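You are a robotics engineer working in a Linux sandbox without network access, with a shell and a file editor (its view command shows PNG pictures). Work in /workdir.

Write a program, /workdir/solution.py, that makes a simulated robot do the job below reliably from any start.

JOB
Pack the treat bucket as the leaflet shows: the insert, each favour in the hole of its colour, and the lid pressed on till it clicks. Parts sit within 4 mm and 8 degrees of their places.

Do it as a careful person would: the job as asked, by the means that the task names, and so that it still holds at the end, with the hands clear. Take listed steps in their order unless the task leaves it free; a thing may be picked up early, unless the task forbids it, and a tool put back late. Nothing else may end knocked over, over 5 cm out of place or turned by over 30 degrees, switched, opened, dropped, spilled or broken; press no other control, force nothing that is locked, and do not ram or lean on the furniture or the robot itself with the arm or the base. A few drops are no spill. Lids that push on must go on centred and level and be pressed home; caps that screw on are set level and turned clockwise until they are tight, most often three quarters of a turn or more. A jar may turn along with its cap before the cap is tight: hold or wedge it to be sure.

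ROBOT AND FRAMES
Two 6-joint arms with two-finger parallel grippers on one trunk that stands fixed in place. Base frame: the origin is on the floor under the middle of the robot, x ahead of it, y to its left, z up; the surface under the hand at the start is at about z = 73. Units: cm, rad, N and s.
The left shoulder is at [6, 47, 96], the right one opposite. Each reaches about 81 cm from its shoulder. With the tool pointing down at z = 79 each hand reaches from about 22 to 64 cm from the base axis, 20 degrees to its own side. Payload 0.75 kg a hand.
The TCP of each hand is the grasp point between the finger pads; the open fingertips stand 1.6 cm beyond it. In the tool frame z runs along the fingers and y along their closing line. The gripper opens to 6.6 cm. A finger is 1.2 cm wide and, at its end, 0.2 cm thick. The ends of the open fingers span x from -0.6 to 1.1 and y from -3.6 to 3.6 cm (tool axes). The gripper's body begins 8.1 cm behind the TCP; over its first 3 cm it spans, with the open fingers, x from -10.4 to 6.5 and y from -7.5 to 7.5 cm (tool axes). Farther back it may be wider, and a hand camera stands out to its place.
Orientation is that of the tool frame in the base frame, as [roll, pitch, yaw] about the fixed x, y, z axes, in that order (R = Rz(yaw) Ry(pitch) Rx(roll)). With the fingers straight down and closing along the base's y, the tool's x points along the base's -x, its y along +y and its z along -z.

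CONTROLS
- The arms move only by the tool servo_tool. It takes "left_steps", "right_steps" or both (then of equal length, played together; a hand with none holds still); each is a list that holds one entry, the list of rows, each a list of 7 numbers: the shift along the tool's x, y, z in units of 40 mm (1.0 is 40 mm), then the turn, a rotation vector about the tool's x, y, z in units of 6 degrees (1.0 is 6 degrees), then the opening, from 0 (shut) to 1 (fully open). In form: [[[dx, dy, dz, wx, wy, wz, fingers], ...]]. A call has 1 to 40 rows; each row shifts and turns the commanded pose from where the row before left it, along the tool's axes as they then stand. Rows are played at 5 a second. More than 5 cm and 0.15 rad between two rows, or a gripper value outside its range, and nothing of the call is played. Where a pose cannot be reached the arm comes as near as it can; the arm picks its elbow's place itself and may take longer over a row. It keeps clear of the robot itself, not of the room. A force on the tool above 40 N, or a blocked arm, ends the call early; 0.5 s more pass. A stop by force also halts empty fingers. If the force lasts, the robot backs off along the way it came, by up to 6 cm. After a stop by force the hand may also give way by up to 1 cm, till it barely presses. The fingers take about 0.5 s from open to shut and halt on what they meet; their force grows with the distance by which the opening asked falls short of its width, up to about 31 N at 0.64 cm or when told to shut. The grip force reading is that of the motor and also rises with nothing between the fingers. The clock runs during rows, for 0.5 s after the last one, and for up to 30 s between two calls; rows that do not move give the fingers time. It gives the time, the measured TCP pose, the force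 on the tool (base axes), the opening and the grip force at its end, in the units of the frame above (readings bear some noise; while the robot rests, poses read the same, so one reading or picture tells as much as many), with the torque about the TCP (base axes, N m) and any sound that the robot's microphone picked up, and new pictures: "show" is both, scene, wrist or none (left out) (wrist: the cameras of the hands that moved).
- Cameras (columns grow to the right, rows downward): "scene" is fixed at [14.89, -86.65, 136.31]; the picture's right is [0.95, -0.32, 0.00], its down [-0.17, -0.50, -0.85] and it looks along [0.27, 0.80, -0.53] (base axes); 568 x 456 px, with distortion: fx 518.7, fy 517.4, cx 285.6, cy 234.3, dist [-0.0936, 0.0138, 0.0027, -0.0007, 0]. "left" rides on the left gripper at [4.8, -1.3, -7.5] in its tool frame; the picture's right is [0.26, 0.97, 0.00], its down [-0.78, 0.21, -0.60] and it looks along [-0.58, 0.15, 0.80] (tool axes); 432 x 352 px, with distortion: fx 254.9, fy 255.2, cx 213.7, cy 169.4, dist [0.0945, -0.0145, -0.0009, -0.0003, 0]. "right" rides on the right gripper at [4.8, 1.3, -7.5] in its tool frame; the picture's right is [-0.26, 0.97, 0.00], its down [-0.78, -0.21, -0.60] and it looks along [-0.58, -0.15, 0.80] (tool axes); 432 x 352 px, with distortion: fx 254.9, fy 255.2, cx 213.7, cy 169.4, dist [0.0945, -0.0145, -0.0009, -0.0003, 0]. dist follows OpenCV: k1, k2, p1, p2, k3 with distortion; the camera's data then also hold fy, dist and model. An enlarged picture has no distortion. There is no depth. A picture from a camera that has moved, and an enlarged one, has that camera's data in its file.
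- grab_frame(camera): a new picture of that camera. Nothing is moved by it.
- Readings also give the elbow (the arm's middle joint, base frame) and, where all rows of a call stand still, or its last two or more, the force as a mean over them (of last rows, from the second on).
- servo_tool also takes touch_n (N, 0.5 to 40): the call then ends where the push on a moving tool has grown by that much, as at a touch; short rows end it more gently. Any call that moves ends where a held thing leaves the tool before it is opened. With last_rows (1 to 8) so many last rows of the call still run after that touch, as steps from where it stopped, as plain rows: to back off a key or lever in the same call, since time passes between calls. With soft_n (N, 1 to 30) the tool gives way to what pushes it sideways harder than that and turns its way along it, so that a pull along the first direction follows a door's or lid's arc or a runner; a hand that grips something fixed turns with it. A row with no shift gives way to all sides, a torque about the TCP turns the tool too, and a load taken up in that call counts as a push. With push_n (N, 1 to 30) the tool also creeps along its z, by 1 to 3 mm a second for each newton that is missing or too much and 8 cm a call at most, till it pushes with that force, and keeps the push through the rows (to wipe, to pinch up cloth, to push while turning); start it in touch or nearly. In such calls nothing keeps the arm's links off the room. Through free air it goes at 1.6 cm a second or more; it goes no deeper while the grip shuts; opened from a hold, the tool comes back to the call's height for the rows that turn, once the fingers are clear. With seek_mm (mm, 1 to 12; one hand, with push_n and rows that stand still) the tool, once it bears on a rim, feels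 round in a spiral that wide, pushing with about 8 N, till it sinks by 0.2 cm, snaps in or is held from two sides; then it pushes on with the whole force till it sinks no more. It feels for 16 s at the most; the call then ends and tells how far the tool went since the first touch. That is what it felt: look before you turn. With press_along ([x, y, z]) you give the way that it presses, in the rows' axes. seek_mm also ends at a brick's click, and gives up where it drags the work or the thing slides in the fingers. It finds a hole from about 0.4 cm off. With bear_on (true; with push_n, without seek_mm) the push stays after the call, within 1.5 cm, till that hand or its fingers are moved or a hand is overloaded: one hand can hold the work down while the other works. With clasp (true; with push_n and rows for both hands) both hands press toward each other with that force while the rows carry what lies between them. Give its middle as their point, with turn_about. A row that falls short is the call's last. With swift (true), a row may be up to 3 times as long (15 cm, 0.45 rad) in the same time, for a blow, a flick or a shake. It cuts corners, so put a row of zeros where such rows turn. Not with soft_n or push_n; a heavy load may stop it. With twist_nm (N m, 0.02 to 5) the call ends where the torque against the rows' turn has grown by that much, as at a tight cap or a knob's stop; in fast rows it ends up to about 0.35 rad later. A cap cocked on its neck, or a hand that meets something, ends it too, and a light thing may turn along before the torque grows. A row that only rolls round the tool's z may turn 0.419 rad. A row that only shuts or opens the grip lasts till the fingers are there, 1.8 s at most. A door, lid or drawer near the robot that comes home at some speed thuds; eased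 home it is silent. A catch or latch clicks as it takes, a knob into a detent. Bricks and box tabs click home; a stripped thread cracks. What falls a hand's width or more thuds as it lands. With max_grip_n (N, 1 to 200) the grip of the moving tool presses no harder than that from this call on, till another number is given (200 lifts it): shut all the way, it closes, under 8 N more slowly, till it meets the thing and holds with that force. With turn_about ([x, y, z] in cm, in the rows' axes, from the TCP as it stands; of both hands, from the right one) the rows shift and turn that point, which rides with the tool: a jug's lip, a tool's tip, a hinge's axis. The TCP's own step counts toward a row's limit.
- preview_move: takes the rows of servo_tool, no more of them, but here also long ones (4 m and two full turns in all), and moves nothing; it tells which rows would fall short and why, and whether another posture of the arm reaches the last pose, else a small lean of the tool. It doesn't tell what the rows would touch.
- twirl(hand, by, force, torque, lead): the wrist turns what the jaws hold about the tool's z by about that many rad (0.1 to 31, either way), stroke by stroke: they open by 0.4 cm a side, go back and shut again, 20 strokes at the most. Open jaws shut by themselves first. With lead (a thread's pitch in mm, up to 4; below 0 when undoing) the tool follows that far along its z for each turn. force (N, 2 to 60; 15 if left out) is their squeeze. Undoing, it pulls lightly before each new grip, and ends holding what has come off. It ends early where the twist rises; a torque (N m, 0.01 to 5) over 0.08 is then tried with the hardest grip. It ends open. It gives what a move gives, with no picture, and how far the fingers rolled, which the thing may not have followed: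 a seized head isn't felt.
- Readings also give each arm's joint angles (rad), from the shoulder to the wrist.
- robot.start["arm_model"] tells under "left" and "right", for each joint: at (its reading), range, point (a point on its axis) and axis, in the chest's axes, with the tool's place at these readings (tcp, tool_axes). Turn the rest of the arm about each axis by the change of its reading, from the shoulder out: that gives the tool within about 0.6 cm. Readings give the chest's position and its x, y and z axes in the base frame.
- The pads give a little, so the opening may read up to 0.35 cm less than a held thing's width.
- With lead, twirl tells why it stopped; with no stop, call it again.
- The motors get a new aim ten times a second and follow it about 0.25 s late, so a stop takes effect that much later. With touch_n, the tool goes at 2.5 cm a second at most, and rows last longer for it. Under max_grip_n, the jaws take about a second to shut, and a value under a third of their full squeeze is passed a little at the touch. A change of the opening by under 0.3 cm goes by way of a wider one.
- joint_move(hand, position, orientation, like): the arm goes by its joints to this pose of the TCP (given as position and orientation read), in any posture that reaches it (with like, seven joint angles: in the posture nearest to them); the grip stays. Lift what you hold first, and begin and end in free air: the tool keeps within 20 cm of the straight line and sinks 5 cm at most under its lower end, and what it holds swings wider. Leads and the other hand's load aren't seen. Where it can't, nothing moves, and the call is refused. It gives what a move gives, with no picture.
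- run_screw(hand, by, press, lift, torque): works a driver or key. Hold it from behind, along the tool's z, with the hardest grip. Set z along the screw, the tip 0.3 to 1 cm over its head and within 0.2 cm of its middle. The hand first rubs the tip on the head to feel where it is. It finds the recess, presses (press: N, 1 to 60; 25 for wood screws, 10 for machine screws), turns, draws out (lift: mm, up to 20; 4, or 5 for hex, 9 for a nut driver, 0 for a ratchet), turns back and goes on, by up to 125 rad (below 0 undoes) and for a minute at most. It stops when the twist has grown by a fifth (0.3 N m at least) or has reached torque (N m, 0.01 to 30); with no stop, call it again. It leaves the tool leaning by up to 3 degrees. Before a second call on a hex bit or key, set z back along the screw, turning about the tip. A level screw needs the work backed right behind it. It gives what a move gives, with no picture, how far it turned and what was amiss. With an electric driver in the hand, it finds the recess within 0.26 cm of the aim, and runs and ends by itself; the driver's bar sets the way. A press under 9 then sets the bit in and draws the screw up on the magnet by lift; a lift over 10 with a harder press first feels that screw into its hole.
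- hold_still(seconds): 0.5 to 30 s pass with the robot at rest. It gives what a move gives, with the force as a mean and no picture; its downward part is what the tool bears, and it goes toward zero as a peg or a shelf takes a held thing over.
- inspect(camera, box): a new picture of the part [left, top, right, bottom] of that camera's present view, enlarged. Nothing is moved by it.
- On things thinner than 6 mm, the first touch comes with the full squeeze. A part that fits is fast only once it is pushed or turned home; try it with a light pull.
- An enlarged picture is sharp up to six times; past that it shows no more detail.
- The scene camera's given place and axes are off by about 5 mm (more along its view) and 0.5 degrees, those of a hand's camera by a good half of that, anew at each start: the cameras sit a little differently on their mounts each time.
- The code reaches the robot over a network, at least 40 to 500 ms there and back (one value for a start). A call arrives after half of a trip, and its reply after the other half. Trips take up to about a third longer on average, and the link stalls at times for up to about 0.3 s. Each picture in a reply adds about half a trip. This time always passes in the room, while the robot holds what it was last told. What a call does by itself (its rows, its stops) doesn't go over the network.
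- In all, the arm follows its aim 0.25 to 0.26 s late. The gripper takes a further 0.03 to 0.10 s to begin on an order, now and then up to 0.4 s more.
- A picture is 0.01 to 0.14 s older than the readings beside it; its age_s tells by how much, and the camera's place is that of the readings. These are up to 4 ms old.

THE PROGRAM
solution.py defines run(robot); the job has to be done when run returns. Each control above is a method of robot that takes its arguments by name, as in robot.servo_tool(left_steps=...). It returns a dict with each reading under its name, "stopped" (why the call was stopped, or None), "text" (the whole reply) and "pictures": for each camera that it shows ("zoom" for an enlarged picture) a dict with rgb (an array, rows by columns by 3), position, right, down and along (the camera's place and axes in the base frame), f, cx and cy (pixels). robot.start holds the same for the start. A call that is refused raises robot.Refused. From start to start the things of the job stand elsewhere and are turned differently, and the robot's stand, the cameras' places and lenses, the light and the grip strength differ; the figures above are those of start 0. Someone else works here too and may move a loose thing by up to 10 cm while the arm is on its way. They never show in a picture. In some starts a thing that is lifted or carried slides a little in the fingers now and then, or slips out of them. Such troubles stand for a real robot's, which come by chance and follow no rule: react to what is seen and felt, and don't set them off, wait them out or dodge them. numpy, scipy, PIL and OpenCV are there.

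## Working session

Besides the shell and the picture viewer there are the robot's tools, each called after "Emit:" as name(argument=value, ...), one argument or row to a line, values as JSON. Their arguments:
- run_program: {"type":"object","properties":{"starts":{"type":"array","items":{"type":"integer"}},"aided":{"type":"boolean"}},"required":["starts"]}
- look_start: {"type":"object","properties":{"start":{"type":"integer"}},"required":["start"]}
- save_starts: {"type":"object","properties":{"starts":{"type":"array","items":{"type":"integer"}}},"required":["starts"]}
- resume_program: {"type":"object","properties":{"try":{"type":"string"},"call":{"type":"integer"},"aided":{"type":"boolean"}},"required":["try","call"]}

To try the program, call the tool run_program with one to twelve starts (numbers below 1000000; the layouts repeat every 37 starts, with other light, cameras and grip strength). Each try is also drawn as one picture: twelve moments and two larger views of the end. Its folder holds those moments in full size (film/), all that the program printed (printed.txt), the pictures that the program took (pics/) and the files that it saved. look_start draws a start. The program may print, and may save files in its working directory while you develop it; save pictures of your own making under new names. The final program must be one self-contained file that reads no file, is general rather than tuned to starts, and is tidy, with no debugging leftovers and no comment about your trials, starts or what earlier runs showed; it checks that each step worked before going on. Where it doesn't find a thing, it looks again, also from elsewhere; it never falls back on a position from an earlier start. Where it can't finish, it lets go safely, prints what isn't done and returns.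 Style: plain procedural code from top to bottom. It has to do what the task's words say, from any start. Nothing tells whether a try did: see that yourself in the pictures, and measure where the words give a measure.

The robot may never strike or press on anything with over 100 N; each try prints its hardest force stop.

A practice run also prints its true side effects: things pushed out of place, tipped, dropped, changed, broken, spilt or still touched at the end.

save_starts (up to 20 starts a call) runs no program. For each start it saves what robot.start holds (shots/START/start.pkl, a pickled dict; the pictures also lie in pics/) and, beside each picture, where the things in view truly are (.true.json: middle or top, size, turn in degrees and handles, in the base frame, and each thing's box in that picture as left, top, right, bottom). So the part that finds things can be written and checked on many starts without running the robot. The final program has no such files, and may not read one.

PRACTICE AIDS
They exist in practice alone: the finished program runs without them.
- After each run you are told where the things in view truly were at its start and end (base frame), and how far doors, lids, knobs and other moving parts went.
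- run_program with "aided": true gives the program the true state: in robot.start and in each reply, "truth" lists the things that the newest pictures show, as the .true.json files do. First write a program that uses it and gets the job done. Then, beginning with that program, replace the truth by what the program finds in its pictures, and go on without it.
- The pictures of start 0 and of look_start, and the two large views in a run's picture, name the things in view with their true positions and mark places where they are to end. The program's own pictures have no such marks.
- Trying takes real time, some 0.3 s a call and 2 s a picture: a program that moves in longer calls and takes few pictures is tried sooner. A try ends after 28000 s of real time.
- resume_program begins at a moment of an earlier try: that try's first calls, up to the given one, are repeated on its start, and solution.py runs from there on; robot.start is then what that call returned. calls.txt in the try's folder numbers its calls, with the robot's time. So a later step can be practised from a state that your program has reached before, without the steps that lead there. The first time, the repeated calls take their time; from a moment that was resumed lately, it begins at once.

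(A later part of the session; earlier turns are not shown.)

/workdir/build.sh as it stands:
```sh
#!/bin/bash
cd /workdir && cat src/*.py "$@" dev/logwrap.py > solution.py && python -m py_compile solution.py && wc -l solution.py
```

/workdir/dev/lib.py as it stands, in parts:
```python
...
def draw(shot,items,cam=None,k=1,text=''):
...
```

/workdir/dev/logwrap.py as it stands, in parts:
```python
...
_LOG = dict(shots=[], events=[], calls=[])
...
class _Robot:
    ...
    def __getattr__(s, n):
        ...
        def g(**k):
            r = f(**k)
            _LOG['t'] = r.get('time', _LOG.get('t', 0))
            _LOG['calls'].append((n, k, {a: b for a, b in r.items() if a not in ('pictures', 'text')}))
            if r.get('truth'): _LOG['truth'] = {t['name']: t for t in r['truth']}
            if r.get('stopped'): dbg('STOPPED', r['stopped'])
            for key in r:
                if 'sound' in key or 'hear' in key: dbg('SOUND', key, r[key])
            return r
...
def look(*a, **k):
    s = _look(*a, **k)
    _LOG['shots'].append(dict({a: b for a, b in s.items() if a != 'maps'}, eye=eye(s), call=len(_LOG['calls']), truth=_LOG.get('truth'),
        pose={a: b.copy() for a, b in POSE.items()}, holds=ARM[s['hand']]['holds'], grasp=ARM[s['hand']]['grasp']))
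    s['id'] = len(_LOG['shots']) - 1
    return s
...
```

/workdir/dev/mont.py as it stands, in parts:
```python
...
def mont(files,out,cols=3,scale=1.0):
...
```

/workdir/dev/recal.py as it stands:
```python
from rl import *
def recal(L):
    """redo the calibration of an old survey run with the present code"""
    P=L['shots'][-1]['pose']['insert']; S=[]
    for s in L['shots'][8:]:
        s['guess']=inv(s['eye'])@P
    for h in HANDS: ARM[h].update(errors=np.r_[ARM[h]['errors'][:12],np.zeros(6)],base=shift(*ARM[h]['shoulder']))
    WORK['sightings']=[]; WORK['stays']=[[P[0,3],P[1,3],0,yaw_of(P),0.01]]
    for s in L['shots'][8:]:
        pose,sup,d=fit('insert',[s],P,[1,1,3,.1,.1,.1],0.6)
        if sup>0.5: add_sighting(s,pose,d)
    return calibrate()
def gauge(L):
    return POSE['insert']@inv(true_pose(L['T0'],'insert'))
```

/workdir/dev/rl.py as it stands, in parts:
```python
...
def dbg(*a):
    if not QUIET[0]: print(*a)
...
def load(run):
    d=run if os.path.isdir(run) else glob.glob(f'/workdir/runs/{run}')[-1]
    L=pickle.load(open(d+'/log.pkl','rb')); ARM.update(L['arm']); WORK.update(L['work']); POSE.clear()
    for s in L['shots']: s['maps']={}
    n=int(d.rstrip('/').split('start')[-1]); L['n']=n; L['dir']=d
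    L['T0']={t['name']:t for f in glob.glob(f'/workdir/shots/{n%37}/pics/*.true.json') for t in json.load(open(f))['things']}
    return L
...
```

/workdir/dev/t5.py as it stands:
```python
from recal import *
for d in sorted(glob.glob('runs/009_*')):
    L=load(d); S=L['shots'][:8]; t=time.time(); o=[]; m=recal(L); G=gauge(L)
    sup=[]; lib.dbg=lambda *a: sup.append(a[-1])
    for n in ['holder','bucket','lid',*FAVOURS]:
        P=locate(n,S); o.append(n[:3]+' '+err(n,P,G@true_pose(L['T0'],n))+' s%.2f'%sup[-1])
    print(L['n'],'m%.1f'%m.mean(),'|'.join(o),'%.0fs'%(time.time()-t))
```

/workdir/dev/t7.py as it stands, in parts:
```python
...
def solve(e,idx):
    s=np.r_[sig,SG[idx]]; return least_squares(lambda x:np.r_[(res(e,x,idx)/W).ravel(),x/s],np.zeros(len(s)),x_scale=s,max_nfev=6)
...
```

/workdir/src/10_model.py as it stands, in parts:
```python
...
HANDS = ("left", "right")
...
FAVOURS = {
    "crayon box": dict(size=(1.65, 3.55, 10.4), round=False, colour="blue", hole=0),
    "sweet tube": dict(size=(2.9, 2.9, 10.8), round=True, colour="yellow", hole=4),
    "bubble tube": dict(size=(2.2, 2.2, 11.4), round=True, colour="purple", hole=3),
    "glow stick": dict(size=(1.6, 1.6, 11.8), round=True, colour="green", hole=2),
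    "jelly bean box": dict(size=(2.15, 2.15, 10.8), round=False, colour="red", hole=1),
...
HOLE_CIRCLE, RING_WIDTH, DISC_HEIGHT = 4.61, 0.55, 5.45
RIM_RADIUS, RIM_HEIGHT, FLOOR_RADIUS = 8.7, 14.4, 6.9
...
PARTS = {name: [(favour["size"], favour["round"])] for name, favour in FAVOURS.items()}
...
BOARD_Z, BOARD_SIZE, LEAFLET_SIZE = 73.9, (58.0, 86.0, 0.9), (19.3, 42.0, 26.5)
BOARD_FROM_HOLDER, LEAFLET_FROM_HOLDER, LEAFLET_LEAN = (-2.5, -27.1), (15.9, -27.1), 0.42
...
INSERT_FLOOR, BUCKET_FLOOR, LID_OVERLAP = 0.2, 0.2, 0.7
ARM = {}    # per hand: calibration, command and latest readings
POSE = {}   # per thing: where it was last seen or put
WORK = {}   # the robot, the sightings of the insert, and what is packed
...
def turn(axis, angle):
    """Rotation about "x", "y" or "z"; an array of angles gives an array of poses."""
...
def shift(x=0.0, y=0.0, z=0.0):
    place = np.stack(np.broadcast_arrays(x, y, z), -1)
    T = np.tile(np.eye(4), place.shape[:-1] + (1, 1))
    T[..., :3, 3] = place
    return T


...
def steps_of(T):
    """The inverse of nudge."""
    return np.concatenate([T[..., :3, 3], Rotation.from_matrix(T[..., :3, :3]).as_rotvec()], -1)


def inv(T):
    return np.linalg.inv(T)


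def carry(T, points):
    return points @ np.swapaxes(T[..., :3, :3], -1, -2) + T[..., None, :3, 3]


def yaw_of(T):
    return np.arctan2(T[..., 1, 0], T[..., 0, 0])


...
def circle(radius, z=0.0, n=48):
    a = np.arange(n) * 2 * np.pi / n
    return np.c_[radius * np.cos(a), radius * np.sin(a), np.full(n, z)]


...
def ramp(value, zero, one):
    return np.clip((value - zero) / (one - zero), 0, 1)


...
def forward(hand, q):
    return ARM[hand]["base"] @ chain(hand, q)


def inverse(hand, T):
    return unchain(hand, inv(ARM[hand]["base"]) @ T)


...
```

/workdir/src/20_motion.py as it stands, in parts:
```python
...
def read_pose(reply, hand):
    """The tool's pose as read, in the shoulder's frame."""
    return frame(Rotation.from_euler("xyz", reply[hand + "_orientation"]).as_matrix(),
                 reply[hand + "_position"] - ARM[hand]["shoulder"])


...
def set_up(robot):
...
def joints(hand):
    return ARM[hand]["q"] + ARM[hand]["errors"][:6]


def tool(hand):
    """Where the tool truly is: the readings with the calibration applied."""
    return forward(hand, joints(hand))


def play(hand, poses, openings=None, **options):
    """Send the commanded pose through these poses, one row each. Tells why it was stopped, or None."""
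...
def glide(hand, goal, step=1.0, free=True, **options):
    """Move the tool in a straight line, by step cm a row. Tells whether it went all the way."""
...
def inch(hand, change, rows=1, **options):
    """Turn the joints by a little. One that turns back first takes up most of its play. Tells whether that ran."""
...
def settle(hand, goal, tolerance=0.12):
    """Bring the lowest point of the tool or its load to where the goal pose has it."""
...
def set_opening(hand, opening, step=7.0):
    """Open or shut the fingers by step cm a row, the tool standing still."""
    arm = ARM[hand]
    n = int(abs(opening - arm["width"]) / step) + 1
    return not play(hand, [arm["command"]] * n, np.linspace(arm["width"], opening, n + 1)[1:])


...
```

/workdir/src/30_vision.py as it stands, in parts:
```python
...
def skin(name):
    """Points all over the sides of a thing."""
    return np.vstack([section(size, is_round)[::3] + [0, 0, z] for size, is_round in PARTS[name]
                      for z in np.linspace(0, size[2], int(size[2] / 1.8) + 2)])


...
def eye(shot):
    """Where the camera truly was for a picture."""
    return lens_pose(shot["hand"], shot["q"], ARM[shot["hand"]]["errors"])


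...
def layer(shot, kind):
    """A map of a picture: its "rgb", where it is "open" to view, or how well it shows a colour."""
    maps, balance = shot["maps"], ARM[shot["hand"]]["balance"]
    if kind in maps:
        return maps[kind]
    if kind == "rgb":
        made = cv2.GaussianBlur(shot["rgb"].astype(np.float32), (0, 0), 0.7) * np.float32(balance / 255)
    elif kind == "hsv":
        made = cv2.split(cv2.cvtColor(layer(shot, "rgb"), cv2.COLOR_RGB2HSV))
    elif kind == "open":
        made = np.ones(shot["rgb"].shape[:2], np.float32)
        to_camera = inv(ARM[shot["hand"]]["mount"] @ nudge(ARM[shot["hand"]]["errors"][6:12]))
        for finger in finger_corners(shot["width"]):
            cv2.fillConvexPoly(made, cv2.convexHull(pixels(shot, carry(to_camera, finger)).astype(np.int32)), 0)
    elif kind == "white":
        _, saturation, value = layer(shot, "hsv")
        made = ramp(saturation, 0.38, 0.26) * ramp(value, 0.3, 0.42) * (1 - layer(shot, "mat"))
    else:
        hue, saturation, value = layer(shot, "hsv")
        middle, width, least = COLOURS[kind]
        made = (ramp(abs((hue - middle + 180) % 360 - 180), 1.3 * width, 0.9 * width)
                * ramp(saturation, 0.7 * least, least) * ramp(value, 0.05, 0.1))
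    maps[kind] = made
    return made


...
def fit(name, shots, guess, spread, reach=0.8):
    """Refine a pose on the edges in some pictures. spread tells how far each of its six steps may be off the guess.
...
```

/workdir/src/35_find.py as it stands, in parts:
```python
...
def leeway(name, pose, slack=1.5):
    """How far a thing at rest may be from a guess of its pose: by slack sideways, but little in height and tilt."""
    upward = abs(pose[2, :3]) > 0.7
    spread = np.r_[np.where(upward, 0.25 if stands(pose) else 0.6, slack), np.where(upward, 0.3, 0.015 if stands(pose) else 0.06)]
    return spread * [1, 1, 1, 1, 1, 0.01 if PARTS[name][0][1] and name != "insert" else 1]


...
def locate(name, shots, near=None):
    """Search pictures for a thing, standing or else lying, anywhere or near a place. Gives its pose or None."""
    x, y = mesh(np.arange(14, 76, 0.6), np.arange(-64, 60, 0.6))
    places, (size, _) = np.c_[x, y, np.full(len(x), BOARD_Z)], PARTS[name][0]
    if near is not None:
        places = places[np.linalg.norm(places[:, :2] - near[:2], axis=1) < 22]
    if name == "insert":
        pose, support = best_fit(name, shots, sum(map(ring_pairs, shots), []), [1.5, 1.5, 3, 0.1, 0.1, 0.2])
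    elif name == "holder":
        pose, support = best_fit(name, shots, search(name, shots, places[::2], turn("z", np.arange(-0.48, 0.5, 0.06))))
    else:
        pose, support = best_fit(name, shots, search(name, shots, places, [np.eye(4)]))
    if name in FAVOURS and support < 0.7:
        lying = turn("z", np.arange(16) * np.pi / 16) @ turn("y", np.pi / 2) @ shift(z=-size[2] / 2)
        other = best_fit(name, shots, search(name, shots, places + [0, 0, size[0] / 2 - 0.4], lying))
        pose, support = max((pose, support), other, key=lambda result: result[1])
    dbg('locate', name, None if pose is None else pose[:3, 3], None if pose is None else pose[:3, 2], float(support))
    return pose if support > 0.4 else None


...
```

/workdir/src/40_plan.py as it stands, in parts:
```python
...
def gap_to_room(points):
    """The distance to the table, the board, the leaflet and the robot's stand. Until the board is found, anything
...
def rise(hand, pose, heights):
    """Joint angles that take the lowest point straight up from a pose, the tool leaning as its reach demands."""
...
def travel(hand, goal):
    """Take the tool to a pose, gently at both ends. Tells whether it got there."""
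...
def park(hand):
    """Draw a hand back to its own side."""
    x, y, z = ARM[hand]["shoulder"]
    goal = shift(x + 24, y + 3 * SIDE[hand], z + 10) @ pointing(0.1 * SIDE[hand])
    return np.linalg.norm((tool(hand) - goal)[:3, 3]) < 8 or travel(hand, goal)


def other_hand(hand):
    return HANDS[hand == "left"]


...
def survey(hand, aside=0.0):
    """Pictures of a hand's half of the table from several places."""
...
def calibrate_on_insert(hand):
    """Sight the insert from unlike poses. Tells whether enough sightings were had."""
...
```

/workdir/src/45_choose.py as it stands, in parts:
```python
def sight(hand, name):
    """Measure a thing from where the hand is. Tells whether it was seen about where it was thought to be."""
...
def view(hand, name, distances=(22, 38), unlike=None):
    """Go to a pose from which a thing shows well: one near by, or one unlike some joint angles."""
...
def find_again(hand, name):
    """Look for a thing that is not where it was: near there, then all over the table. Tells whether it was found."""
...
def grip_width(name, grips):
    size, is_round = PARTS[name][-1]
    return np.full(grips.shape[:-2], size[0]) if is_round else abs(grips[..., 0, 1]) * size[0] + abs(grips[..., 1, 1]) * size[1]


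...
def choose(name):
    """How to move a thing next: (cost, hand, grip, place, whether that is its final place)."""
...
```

View /workdir/out/a.png

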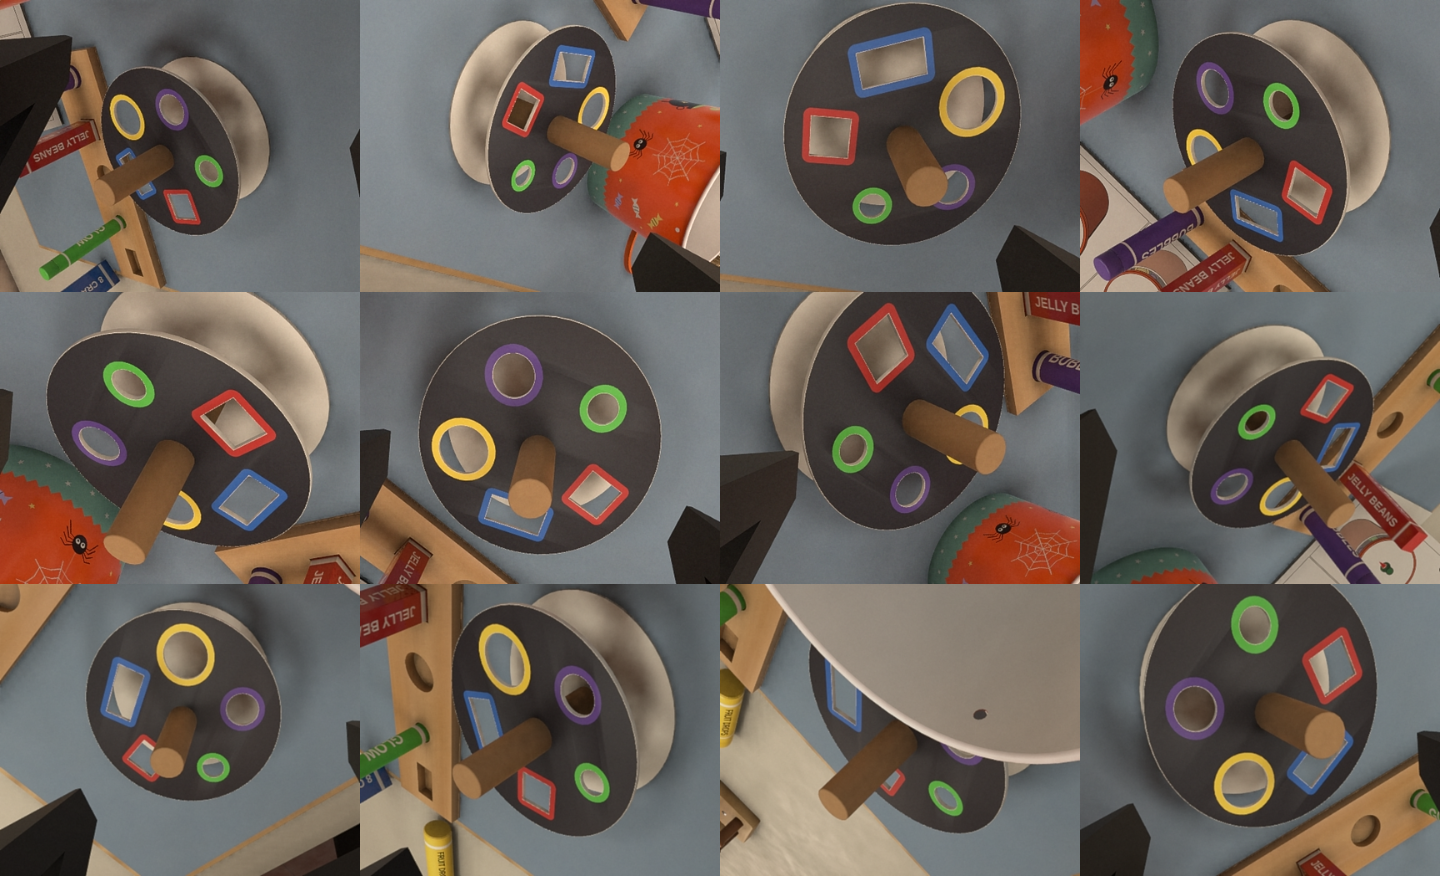

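```bash
cd /workdir && cat > src/50_main.py <<'E'


# ---------------------------------------------------------------- handling

def above(hand, pose, height):
    return forward(hand, rise(hand, pose, np.array([height]))[0])


def load(hand):
    """Where the thing in a hand is."""
    return tool(hand) @ ARM[hand]["grasp"]


def holding(hand):
    """Whether the fingers still have their thing between them."""
    arm = ARM[hand]
    return abs(arm["width"] + 0.1 - grip_width(arm["holds"], inv(arm["grasp"]))) < 0.5


def pick(hand, name, grip):
    """Grip a thing. Tells whether it is held; if not, what was seen of it is noted for a new plan."""
    arm, width, planned = ARM[hand], float(grip_width(name, grip)), POSE[name] @ grip
    if not (park(other_hand(hand)) and set_opening(hand, width + 1.6) and travel(hand, above(hand, planned, 4.5))):
        return False
    if not sight(hand, name):
        find_again(hand, name)
        return False
    goal = POSE[name] @ grip
    if np.abs(steps_of(inv(planned) @ goal) / [1, 1, 1, 0.15, 0.15, 0.15]).max() > 1:
        return False
    if not (settle(hand, above(hand, goal, 4.0), 0.25) and glide(hand, goal, 0.7) and settle(hand, goal)):
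        dbg('approach failed', (tool(hand) - goal)[:3, 3])
        return False
    dbg('at grip', steps_of(inv(goal) @ tool(hand)))
    set_opening(hand, 0.0, 0.4)
    dbg('gripped', name, arm['width'], width, steps_of(inv(goal) @ tool(hand)))
    grasp = inv(tool(hand)) @ POSE[name]
    grasp[1, 3] = inv(grip)[1, 3]
    arm.update(holds=name, grasp=grasp)
    if not holding(hand):
        arm["holds"] = None
        set_opening(hand, width + 1.6, 0.4)
        return False
    del POSE[name]
    return glide(hand, above(hand, tool(hand), 2.0), 0.5, False)


def let_go(hand):
    """Open the fingers gently and draw them up, clear of the thing."""
    arm = ARM[hand]
    name, POSE[arm["holds"]], arm["holds"] = arm["holds"], load(hand), None
    set_opening(hand, arm["width"] + 1.0, 0.4)
    glide(hand, above(hand, tool(hand), 5.0), 0.6, False)
    return name


def measure_load(hand, shots):
    """Find how the held thing sits in the fingers. Tells whether the pictures show it."""
    name, known = ARM[hand]["holds"], load(hand)
    twist = 0.003 if PARTS[name][0][1] and name != "insert" else 0.1
    pose, support, doubt = fit(name, shots, known, [0.5, 0.5, 0.3, 0.05, 0.05, twist], 0.6)
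    dbg('load', name, [s['id'] for s in shots], (pose - known)[:3, 3], np.degrees(steps_of(inv(known) @ pose)[3:]), float(support), doubt[:3])
    if support > 0.5:
        ARM[hand]["grasp"] = inv(tool(hand)) @ pose
    return support > 0.5


def creep(hand, place, drop):
    """Lower a held thing by drop cm and put right what it is off its place sideways. The wrist does that, as it has
    the least friction. Tells whether the move ran."""
    change = inverse(hand, shift(z=-drop) @ tool(hand)) - joints(hand)
    trials = joints(hand) + change + np.vstack([np.zeros(6), 1e-4 * np.eye(6)[3:]])
    misses = steps_of(inv(place) @ forward(hand, trials) @ ARM[hand]["grasp"])[:, [0, 1, 5]]
    change[3:] -= np.clip(np.linalg.solve((misses[1:] - misses[0]).T / 1e-4, misses[0]), -0.02, 0.02)
    return inch(hand, change)


def off(hand, place):
    """How the held thing lies against a place: its shift in the base frame, and its turn."""
    return np.r_[(load(hand) - place)[:3, 3], steps_of(inv(place) @ load(hand))[3:]]


def lower(hand, place, depth, step=0.15):
    """Creep straight down until the held thing is depth cm under a place. Tells whether nothing was in its way."""
    missing = 0.0
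    while off(hand, place)[2] > -depth and missing < 0.7:
        before = off(hand, place)[2]
        if not creep(hand, place, step):
            return False
        missing = max(missing + step - (before - off(hand, place)[2]), 0)
        dbg('  creep', off(hand, place)[:3], np.degrees(off(hand, place)[3:]), missing, np.array(WORK['reply'][hand + '_wrist_force']))
    return missing < 0.7


def hover(hand, place, height):
    """Bring the held thing to a height over a place."""
    goal = shift(z=height) @ place @ inv(ARM[hand]["grasp"])
    return glide(hand, goal, 0.7) and settle(hand, goal)


def set_down(hand, place):
    """Stand the held thing on the board."""
    arm = ARM[hand]
    if not (travel(hand, above(hand, place @ inv(arm["grasp"]), 2.0)) and holding(hand)):
        return False
    measure_load(hand, [look(hand, carry(load(hand), skin(arm["holds"])))])
    hover(hand, place, 0.8)
    lower(hand, place, 0.6, 0.25)
    return True


def lower_insert(hand, place):
    if not (travel(hand, above(hand, place @ inv(ARM[hand]["grasp"]), RIM_HEIGHT + 1.5)) and holding(hand)):
        return False
    measure_load(hand, [look(hand)])
    hover(hand, place, 8.0) and hover(hand, place, 1.2)
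    lower(hand, place, 0.6, 0.25)
    return True


def aim(hand, target, place, close):
    """See the held thing and its target together. Gives the place on the target as it now is, or None."""
    known = POSE[target]
    shots = [look(hand)] + [look(hand, carry(place, circle(3.0)))] * close if close else [look(hand)]
    pose, support, doubt = fit(target, shots, known, leeway(target, known, 1.0), 0.8)
    dbg('aim', target, (pose - known)[:3, 3], np.degrees(steps_of(inv(known) @ pose)[3:]), float(support), doubt[:3])
    if support < 0.5 or not measure_load(hand, shots):
        return None
    POSE[target] = pose
    return pose @ inv(known) @ place


def slot_favour(hand, place):
    mouth = place @ shift(z=DISC_HEIGHT - INSERT_FLOOR)
    if not (travel(hand, above(hand, mouth @ inv(ARM[hand]["grasp"]), 3.0)) and holding(hand)):
        return False
    mouth = aim(hand, "insert", mouth, False)
    for attempt in range(5):
        if mouth is None or not hover(hand, mouth, 0.9):
            return False
        mouth = aim(hand, "insert", mouth, True)
        if mouth is not None and lower(hand, mouth, 0.7):
            place = mouth @ shift(z=INSERT_FLOOR - DISC_HEIGHT)
            hover(hand, place, 0.8)
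            lower(hand, place, 0.6, 0.25)
            return True
        dbg('BLOCKED', look(hand, carry(mouth, circle(3.0)))['id'])
    return False


def press_lid(hand, place):
    if not (travel(hand, above(hand, place @ inv(ARM[hand]["grasp"]), 4.0)) and holding(hand)):
        return False
    place = aim(hand, "bucket", place, False)
    if place is None or not hover(hand, place, 2.0):
        return False
    place = aim(hand, "bucket", place, False)
    if place is None:
        return False
    lower(hand, place, 0.6)
    look(hand)
    for force in (8, 15, 22, 30):
        play(hand, [ARM[hand]["command"]] * 8, push_n=force)
        dbg('press', force, off(hand, place)[:3], np.degrees(off(hand, place)[3:]), WORK['reply']['text'][-400:])
        if 'click' in WORK['reply']['text']:
            break
    ARM[hand].update(command=read_pose(WORK['reply'], hand), adrift=True)
    return True


def pack(name):
    """Take a thing to its place, by way of the board if need be. Tells whether it was seen there."""
    for _ in range(6):
        if name not in POSE and not find_again("right", name):
            return False
        cost, hand, grip, place, final = choose(name)
        dbg('CHOOSE', name, float(cost), hand, final, None if hand is None else (place[:3, 3], np.degrees(np.arctan2(grip[2, 0], -grip[2, 2]))))
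        if hand is None:
            return False
        if not pick(hand, name, grip):
            continue
        put = set_down if not final else dict(insert=lower_insert, lid=press_lid).get(name, slot_favour)
        if not put(hand, place):
            dbg('PUT FAILED')
            return False
        let_go(hand)
        seen = sight(hand, name)
        if final:
            return seen or True
    return False


def look_round():
    """Calibrate both arms and find the things. Tells whether that worked."""
    shots = survey("right") + survey("left")
    pose = next((pose for pose in (locate("insert", [shot]) for shot in shots[::-1]) if pose is not None), None)
    POSE["insert"] = pose
    WORK["stays"].append([*pose[:2, 3], 0, yaw_of(pose), 0.01])
    if not all(calibrate_on_insert(hand) for hand in HANDS):
        return False
    for name in ["holder", "bucket", "lid", *FAVOURS]:
        pose = locate(name, shots)
        if pose is not None:
            POSE[name] = pose
        elif not find_again("right", name):
            return False
    return view("right", "bucket") and sight("right", "bucket")


def run(robot):
    set_up(robot)
    if look_round():
        for name in ["insert", *FAVOURS, "lid"]:
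            if not pack(name):
                print("failed", name)
                break
    for hand in HANDS:
        park(hand)
E
python - <<'E'
import re
s=open('/workdir/dev/logwrap.py').read()
s=s.replace("""            _LOG['calls'].append((n, k, {a: b for a, b in r.items() if a not in ('pictures', 'text')}))""","""            _LOG['calls'].append((n, k, {a: b for a, b in r.items() if a not in ('pictures',)}))""")
open('/workdir/dev/logwrap.py','w').write(s)
E
./build.sh && export OMP_NUM_THREADS=1 && sed -i "s/    for s in L\['shots'\]: s\['maps'\]={}/    for s in L['shots']: s['maps']={}; s.setdefault('held',{})/" dev/rl.py && python dev/t5.py
```

```text
1266 solution.py
14 m0.7 hol 0.2/-0.2 t0 y0 s0.85|buc 0.3/-0.3 t1 s0.98|lid 0.1/-0.4 t1 s0.69|cra 0.2/-0.4 t178 y-3 s0.52|swe 0.2/-0.3 t0 s0.71|bub 0.1/-0.3 t1 s0.49|glo 0.1/-0.1 t0 s0.66|jel 0.1/-0.1 t0 y3 s0.63 13s
17 m0.5 hol 0.1/0.0 t1 y-0 s0.65|buc 0.2/0.1 t1 s0.92|lid 0.3/-0.0 t1 s0.66|cra 0.1/-0.1 t0 y-1 s0.90|swe 0.1/-0.2 t0 s0.78|bub 0.1/0.0 t0 s0.52|glo 0.1/0.0 t1 s0.74|jel 51.1/-0.2 t1 y7 s0.67 8s
2 m0.4 hol 0.1/-0.1 t0 y-0 s0.81|buc 0.5/-0.1 t1 s0.95|lid 0.3/-0.2 t1 s0.77|cra 0.1/-0.2 t0 y-1 s0.67|swe 0.2/-0.3 t179 s0.95|bub 0.1/-0.2 t1 s0.55|glo 0.1/-0.1 t0 s0.70|jel 0.1/-0.3 t0 y2 s0.61 13s
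21 m0.6 hol 0.2/0.0 t0 y-1 s0.80|buc 0.3/-0.1 t2 s0.97|lid 0.5/-0.2 t1 s0.75|cra 0.3/-0.1 t0 y2 s0.86|swe 0.3/0.1 t0 s0.74|bub 0.2/0.0 t1 s0.55|glo 0.1/0.1 t0 s0.75|jel 0.2/-0.1 t0 y-0 s0.57 8s
27 m0.5 hol 0.1/-0.1 t0 y0 s0.81|buc 0.2/-0.1 t1 s0.95|lid 0.2/-0.2 t0 s0.71|cra 0.1/-0.1 t1 y4 s0.65|swe 0.2/0.2 t179 s0.93|bub 0.2/-0.2 t0 s0.47|glo 0.1/-0.1 t1 s0.74|jel 0.0/-0.3 t0 y-1 s0.64 11s
28 m0.6 hol 0.2/0.0 t2 y-1 s0.76|buc 0.4/0.1 t1 s1.00|lid 0.1/-0.2 t1 s0.78|cra 0.1/0.1 t0 y-1 s0.82|swe 0.1/0.1 t0 s0.86|bub 0.1/0.0 t0 s0.58|glo 0.2/0.1 t1 s0.67|jel 0.4/-0.0 t1 y-25 s0.60 8s
31 m0.5 hol 0.1/-0.1 t0 y0 s0.74|buc 0.2/0.1 t1 s0.96|lid 0.1/-0.2 t1 s0.82|cra 0.1/-0.2 t0 y-2 s0.58|swe 0.0/-0.0 t0 s0.74|bub 0.1/-0.1 t0 s0.55|glo 0.0/-0.0 t0 s0.73|jel 0.1/-0.2 t0 y-5 s0.61 9s
36 m0.6 hol 0.2/-0.1 t0 y0 s0.74|buc 0.1/0.1 t1 s0.94|lid 0.5/-0.2 t1 s0.85|cra 0.1/-0.1 t0 y2 s0.75|swe 0.1/0.0 t1 s0.50|bub 0.1/-0.1 t0 s0.53|glo 0.2/-0.0 t0 s0.71|jel 0.2/-0.2 t1 y-13 s0.69 8s
6 m0.5 hol 0.1/-0.1 t0 y-0 s0.82|buc 0.2/0.0 t1 s0.95|lid 0.1/-0.5 t2 s0.81|cra 0.1/-0.1 t0 y-2 s0.75|swe 0.1/-0.1 t0 s0.71|bub 0.1/-0.2 t1 s0.48|glo 0.1/0.1 t1 s0.72|jel 0.1/-0.1 t0 y-1 s0.64 7s
8 m0.6 hol 0.1/-0.1 t1 y-1 s0.79|buc 0.2/-0.2 t1 s0.99|lid 0.3/-0.3 t1 s0.63|cra 0.2/-0.2 t1 y-0 s0.77|swe 0.1/0.1 t1 s0.88|bub 0.2/-0.2 t0 s0.56|glo 0.1/-0.1 t0 s0.76|jel 0.1/-0.3 t1 y2 s0.57 9s
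```

```bash
cd /workdir && export OMP_NUM_THREADS=1 && python - <<'E'
import sys; sys.path.insert(0,'dev')
from recal import *
L=load('runs/009_start17'); S=L['shots'][:8]; recal(L)
P=locate('jelly bean box',S); print(P, L['T0']['jelly bean box'], L['T0']['treat bucket'])
mont([draw(s,[('jelly bean box',P)]) for s in S[:6]],'out/a.png',3)
E
```

```text
[[  0.99  -0.12   0.    19.55]
 [  0.12   0.99  -0.01 -19.82]
 [ -0.     0.01   1.    73.89]
 [  0.     0.     0.     1.  ]] {'name': 'jelly bean box', 'centre': [53.5, 17.9, 79.5], 'size': [2.2, 2.2, 10.8], 'yaw': -90.0, 'tilt': 0, 'foot_top_z': [74.1, 84.9]} {'name': 'treat bucket', 'centre': [37.9, -4.4, 81.1], 'size': [17.4, 17.4, 14.4], 'yaw': 159.0, 'tilt': 0, 'foot_top_z': [73.9, 88.3]}
```

View /workdir/out/a.png

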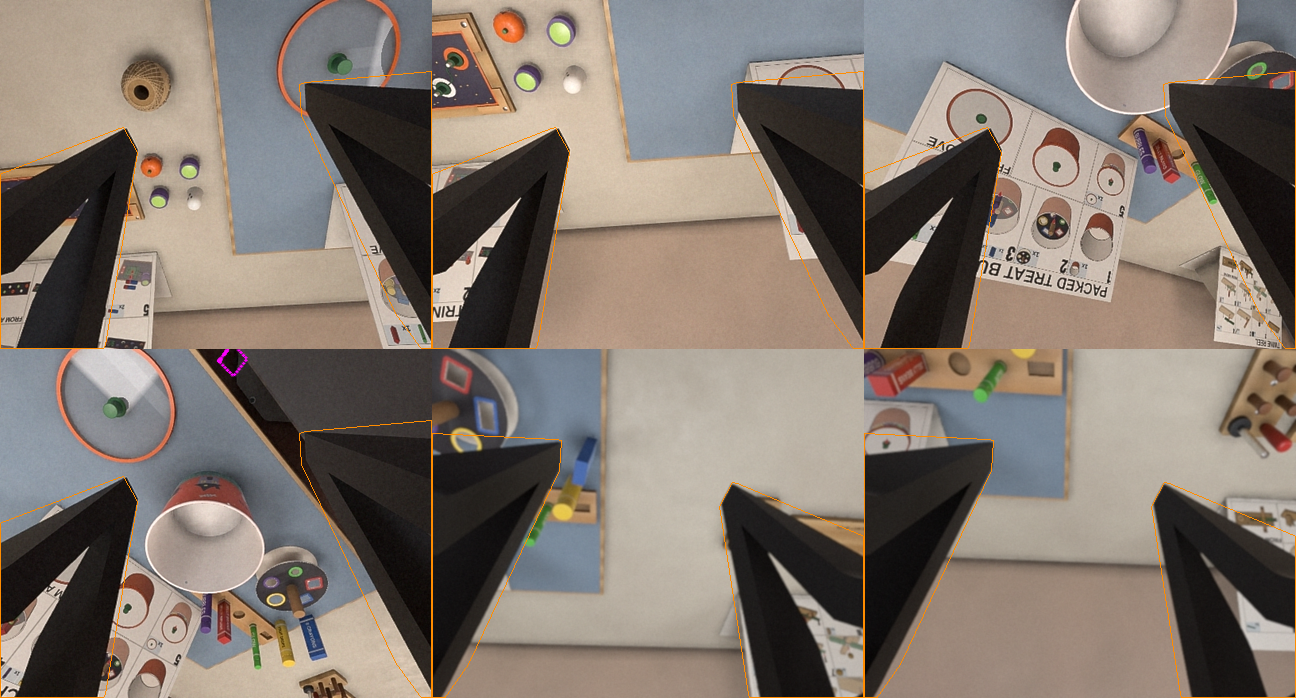

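```bash
cd /workdir && python - <<'E'
s=open('src/35_find.py').read()
s=s.replace("""    if near is not None:
        places =""","""    if "holder" in POSE:
        on_board = carry(inv(POSE["holder"] @ shift(*BOARD_FROM_HOLDER)), places)
        places = places[(abs(on_board[:, 0]) < BOARD_SIZE[0] / 2) & (gap_to_room(places + [0, 0, 4]) > 0)]
    if near is not None:
        places =""")
open('src/35_find.py','w').write(s)
s=open('src/30_vision.py').read()
s=s.replace("ramp(value, 0.05, 0.1))","ramp(value, 0.07, 0.13))")
open('src/30_vision.py','w').write(s)
E
./build.sh
```

```text
1269 solution.py
```

Emit:
run_program(
  starts=[0,5,9],
  aided=true,
)

```text
start 0: the program ran to its end; ended at 346 s after 231 calls; force stops 0; side effects: treat crayons is still touched; picture: runs/010_start0/film.png
truly, at the start (base frame, cm): treat bucket middle [38.1, -13.7, 81.1], turned -103.0 degrees; card insert middle [38.7, 13.1, 79.9], turned 176.0 degrees; bubble tube middle [51.7, 2.7, 79.8], turned -91.0 degrees; sweet tube middle [43.9, 27.4, 79.3], turned -140.0 degrees; crayon box middle [59.3, 13.8, 79.1], turned -108.0 degrees; jelly bean box middle [51.8, 8.5, 79.5], turned -91.0 degrees; glow stick middle [52.0, 20.1, 80.0], turned -91.0 degrees; bucket lid middle [43.1, -36.6, 75.8], turned 103.0 degrees; bucket kit board middle [49.0, -12.5, 73.4], turned -91.0 degrees; winding peg middle [46.5, 62.2, 76.1], turned -90.0 degrees; winding peg middle [46.5, 57.8, 76.1], turned -90.0 degrees; leaflet middle [67.3, -12.8, 87.2], turned -91.0 degrees; favour holder middle [51.9, 14.6, 74.5], turned -91.0 degrees
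truly, at the end (base frame, cm): treat bucket middle [38.1, -13.7, 81.1], turned -103.0 degrees; card insert middle [38.1, -13.7, 80.8], turned 150.0 degrees; sweet tube middle [43.9, 27.4, 79.3], turned -140.0 degrees; crayon box middle [28.6, -44.1, 102.3], turned 95.0 degrees; bucket lid middle [43.1, -36.6, 75.8], turned 103.0 degrees; ball of twine middle [30.7, -62.6, 76.6], turned -96.0 degrees; winding peg middle [46.5, 57.8, 76.1], turned -90.0 degrees; winding peg middle [46.5, 62.2, 76.1], turned -90.0 degrees; winding peg middle [51.0, 57.8, 76.1], turned -90.0 degrees; winding peg middle [51.0, 62.2, 76.1], turned -90.0 degrees; spool spindle middle [55.5, 57.8, 79.0], turned -90.0 degrees; crank handle middle [55.5, 62.2, 77.3], turned -90.0 degrees; pumpkin shade middle [46.5, -69.8, 74.9], turned -70.0 degrees
failed crayon box

start 5: the program ran to its end; ended at 290 s after 124 calls; force stops 0; side effects: treat crayons is still touched; picture: runs/010_start5/film.png
truly, at the start (base frame, cm): treat bucket middle [39.0, -14.5, 81.1], turned -90.0 degrees; card insert middle [34.5, 7.0, 79.9], turned -65.0 degrees; bubble tube middle [49.5, 0.8, 79.8], turned -90.0 degrees; sweet tube middle [58.7, 21.6, 79.3], turned -80.0 degrees; crayon box middle [31.4, 19.8, 79.1], turned -12.0 degrees; jelly bean box middle [49.5, 6.6, 79.5], turned -90.0 degrees; glow stick middle [49.5, 18.2, 80.0], turned -90.0 degrees; bucket lid middle [34.4, -36.1, 75.8], turned 16.0 degrees; favour holder middle [49.5, 12.6, 74.5], turned -90.0 degrees; bucket kit board middle [47.0, -14.5, 73.4], turned -90.0 degrees
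truly, at the end (base frame, cm): treat bucket middle [39.0, -14.5, 81.1], turned -90.0 degrees; card insert middle [39.1, -14.5, 80.8], turned -90.0 degrees; bubble tube middle [49.5, 0.8, 79.8], turned -90.0 degrees; sweet tube middle [58.7, 21.6, 79.3], turned -80.0 degrees; crayon box middle [29.4, -43.7, 102.3], turned -84.0 degrees; jelly bean box middle [49.5, 6.6, 79.5], turned -90.0 degrees; glow stick middle [49.5, 18.2, 80.0], turned -90.0 degrees; bucket lid middle [34.4, -36.1, 75.8], turned 16.0 degrees; winding peg middle [46.5, 57.8, 76.1], turned -90.0 degrees; ball of twine middle [30.4, -66.3, 76.6], turned -103.0 degrees; winding peg middle [46.5, 62.2, 76.1], turned -90.0 degrees; winding peg middle [51.0, 57.8, 76.1], turned -90.0 degrees; winding peg middle [51.0, 62.2, 76.1], turned -90.0 degrees; spool spindle middle [55.5, 57.8, 79.0], turned -90.0 degrees; crank handle middle [55.5, 62.2, 77.3], turned -90.0 degrees; pumpkin shade middle [46.5, -69.8, 74.9], turned -70.0 degrees
failed crayon box

start 9: the program ran to its end; ended at 241 s after 120 calls; force stops 0; side effects: treat crayons is still touched; picture: runs/010_start9/film.png
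truly, at the start (base frame, cm): treat bucket middle [40.1, -16.5, 81.1], turned 96.0 degrees; card insert middle [36.3, 4.8, 79.9], turned 45.0 degrees; bubble tube middle [52.1, 2.0, 79.8], turned -89.0 degrees; sweet tube middle [44.5, 29.2, 79.3], turned -128.0 degrees; crayon box middle [57.8, 20.9, 79.1], turned 36.0 degrees; jelly bean box middle [52.1, 7.8, 79.5], turned -89.0 degrees; glow stick middle [52.0, 19.4, 80.0], turned -89.0 degrees; bucket lid middle [44.7, -40.2, 75.8], turned 6.0 degrees; bucket kit board middle [49.8, -13.4, 73.4], turned -89.0 degrees; favour holder middle [52.0, 13.8, 74.5], turned -89.0 degrees; leaflet middle [68.1, -13.2, 87.2], turned -89.0 degrees
truly, at the end (base frame, cm): treat bucket middle [40.0, -16.3, 81.1], turned 96.0 degrees; card insert middle [40.1, -16.3, 80.8], turned 31.0 degrees; bubble tube middle [52.1, 2.0, 79.8], turned -89.0 degrees; sweet tube middle [44.5, 29.2, 79.3], turned -128.0 degrees; crayon box middle [29.4, -43.9, 102.2], turned -83.0 degrees; jelly bean box middle [52.1, 7.8, 79.5], turned -89.0 degrees; glow stick middle [52.0, 19.4, 80.0], turned -89.0 degrees; bucket lid middle [44.7, -40.2, 75.8], turned 6.0 degrees; ball of twine middle [33.0, -62.9, 76.6], turned -74.0 degrees; winding peg middle [46.5, 57.8, 76.1], turned -90.0 degrees; winding peg middle [46.5, 62.2, 76.1], turned -90.0 degrees; winding peg middle [51.0, 57.8, 76.1], turned -90.0 degrees; winding peg middle [51.0, 62.2, 76.1], turned -90.0 degrees; cauldron shade middle [47.5, -62.5, 74.6], turned -90.0 degrees; spool spindle middle [55.5, 57.8, 79.0], turned -90.0 degrees; crank handle middle [55.5, 62.2, 77.3], turned -90.0 degrees
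failed crayon box
```

```bash
cd /workdir && grep -v "calib\|locate" runs/010_start5/dbg.txt | cut -c1-220 | head -70
```

```text
[50 152s] sight right bucket 20 [-0.13  0.41  0.24] [ 1.64  0.31 -0.  ] [0.99]
[50 152s] CHOOSE insert 0.73 right True (array([ 38.51, -14.72,  74.18]), np.float64(-15.000000000000014))
[53 158s] sight right insert 21 [0. 0. 0.] [0. 0. 0.] [0.]
[57 166s] CHOOSE insert 0.03 right True (array([ 38.51, -14.72,  74.18]), np.float64(-5.000000000000002))
[60 173s] sight right insert 24 [-0.03  0.01 -0.08] [-0.01 -0.23  0.01] [0.99]
[71 187s] at grip [ 0.13  0.15  0.07 -0.    0.01 -0.  ]
[72 190s] gripped insert 2.07 2.20 [ 0.05 -0.01 -0.1  -0.    0.   -0.  ]
[75 196s] load insert [25] [0.03 0.16 0.12] [ 0.03 -0.12  0.16] 1.00 [0.09 0.07 0.03]
[82 209s]   creep [-0.04  0.    0.84] [0.02 0.22 0.01] 0 [0.2 0.2 2.1]
[83 210s]   creep [0.06 0.05 0.68] [ 0.07  0.09 -0.15] 0.09 [0.5 1.2 5.2]
[84 211s]   creep [0.07 0.17 0.6 ] [ 0.24 -0.06 -0.02] 0.26 [ 1.3  1.5 10.7]
[85 212s]   creep [0.07 0.18 0.6 ] [ 0.28 -0.1  -0.02] 0.51 [ 0.9  2.1 13.9]
[86 213s]   creep [0.08 0.18 0.6 ] [ 0.28 -0.1  -0.02] 0.76 [-1.2 -0.2 14.7]
[89 218s] sight right insert 26 [ 0.06 -0.21  0.02] [-0.54 -0.08 -0.17] [1.]
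[89 218s] CHOOSE crayon box 5.57 left False (array([24.23, -5.92, 73.9 ]), np.float64(-7.016709298534876e-15))
[93 228s] sight left crayon box 27 [0.06 0.13 0.02] [ 0.13 -0.13  3.41] [0.69 0.26 0.26 0.27 0.25 0.66]
[96 233s] at grip [ 0.06 -0.04  0.04 -0.    0.    0.  ]
[97 236s] gripped crayon box 1.60 1.65 [ 0.02 -0.24 -0.08  0.   -0.    0.  ]
[100 242s] load crayon box [28] [ 0.02  0.05 -0.06] [0.43 0.49 0.36] 0.77 [0.03 0.02 0.11]
[105 249s]   creep [-0.15  0.31  0.26] [ 0.18 -0.01  0.36] 0 [-2.8 10.   0.6]
[106 250s]   creep [-0.16  0.14 -0.14] [-0.22 -0.12  0.16] 0 [ 0.5 -1.5  4.8]
[107 251s]   creep [-0.09 -0.06 -0.14] [-0.58 -0.28 -0.16] 0.24 [ 0.4 -1.   9.1]
[108 252s]   creep [-0.05 -0.14 -0.16] [-0.81 -0.39 -0.21] 0.48 [-0.8  0.7 11.1]
[109 253s]   creep [ 0.01 -0.21 -0.18] [-0.93 -0.61 -0.3 ] 0.71 [ 0.6 -4.3 15.4]
[112 257s] sight left crayon box 29 [ 0.16 -0.04 -0.  ] [ -0.26   0.6  179.34] [0.54 0.07 0.24 0.29 0.31 0.57]
[112 257s] CHOOSE crayon box 2.67 right True (array([ 43.27, -14.76,  75.02]), np.float64(-9.999999999999996))
[116 270s] sight right crayon box 30 [-0.22  0.29  0.18] [-0.97 -0.31  0.31] [0.97]
[119 275s] at grip [-0.02 -0.    0.09  0.   -0.    0.  ]
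[120 279s] gripped crayon box 3.50 3.55 [ 0.03  0.01  0.12  0.   -0.    0.  ]
[123 285s] aim insert [ 0.1   0.1  -0.01] [-0.01  0.02 -1.21] 0.15 [0.22 0.24 0.23]
[123 285s] PUT FAILED
```

```bash
cd /workdir && export OMP_NUM_THREADS=1 && cat > dev/v.py <<'E'
# python dev/v.py RUN id id ... : shots with the poses believed when they were taken (or after, with +)
from rl import *
def items(s): return [(k,v) for k,v in {**s['pose'],**s['held']}.items()]
if __name__=='__main__':
    ims=[]
    for a in sys.argv[1:]:
        if 'start' in a: L=load(a); S=L['shots']; continue
        i=int(a.strip('+r')); s=S[i]
        it=[] if a.endswith('r') else items(S[min(i+1,len(S)-1)]) if a.endswith('+') else items(s)
        ims.append(draw(s,it,cam=s['eye'],text='%d:%s %s'%(L['n'],a,s['hand'])))
    mont(ims,'/workdir/out/a.png',min(len(ims),3 if len(ims) in (3,5,6,9) else 4 if len(ims)>4 else 2))
E
python dev/v.py 010_start5 21 24 25 28 30 31
```

```text
(no output)
```

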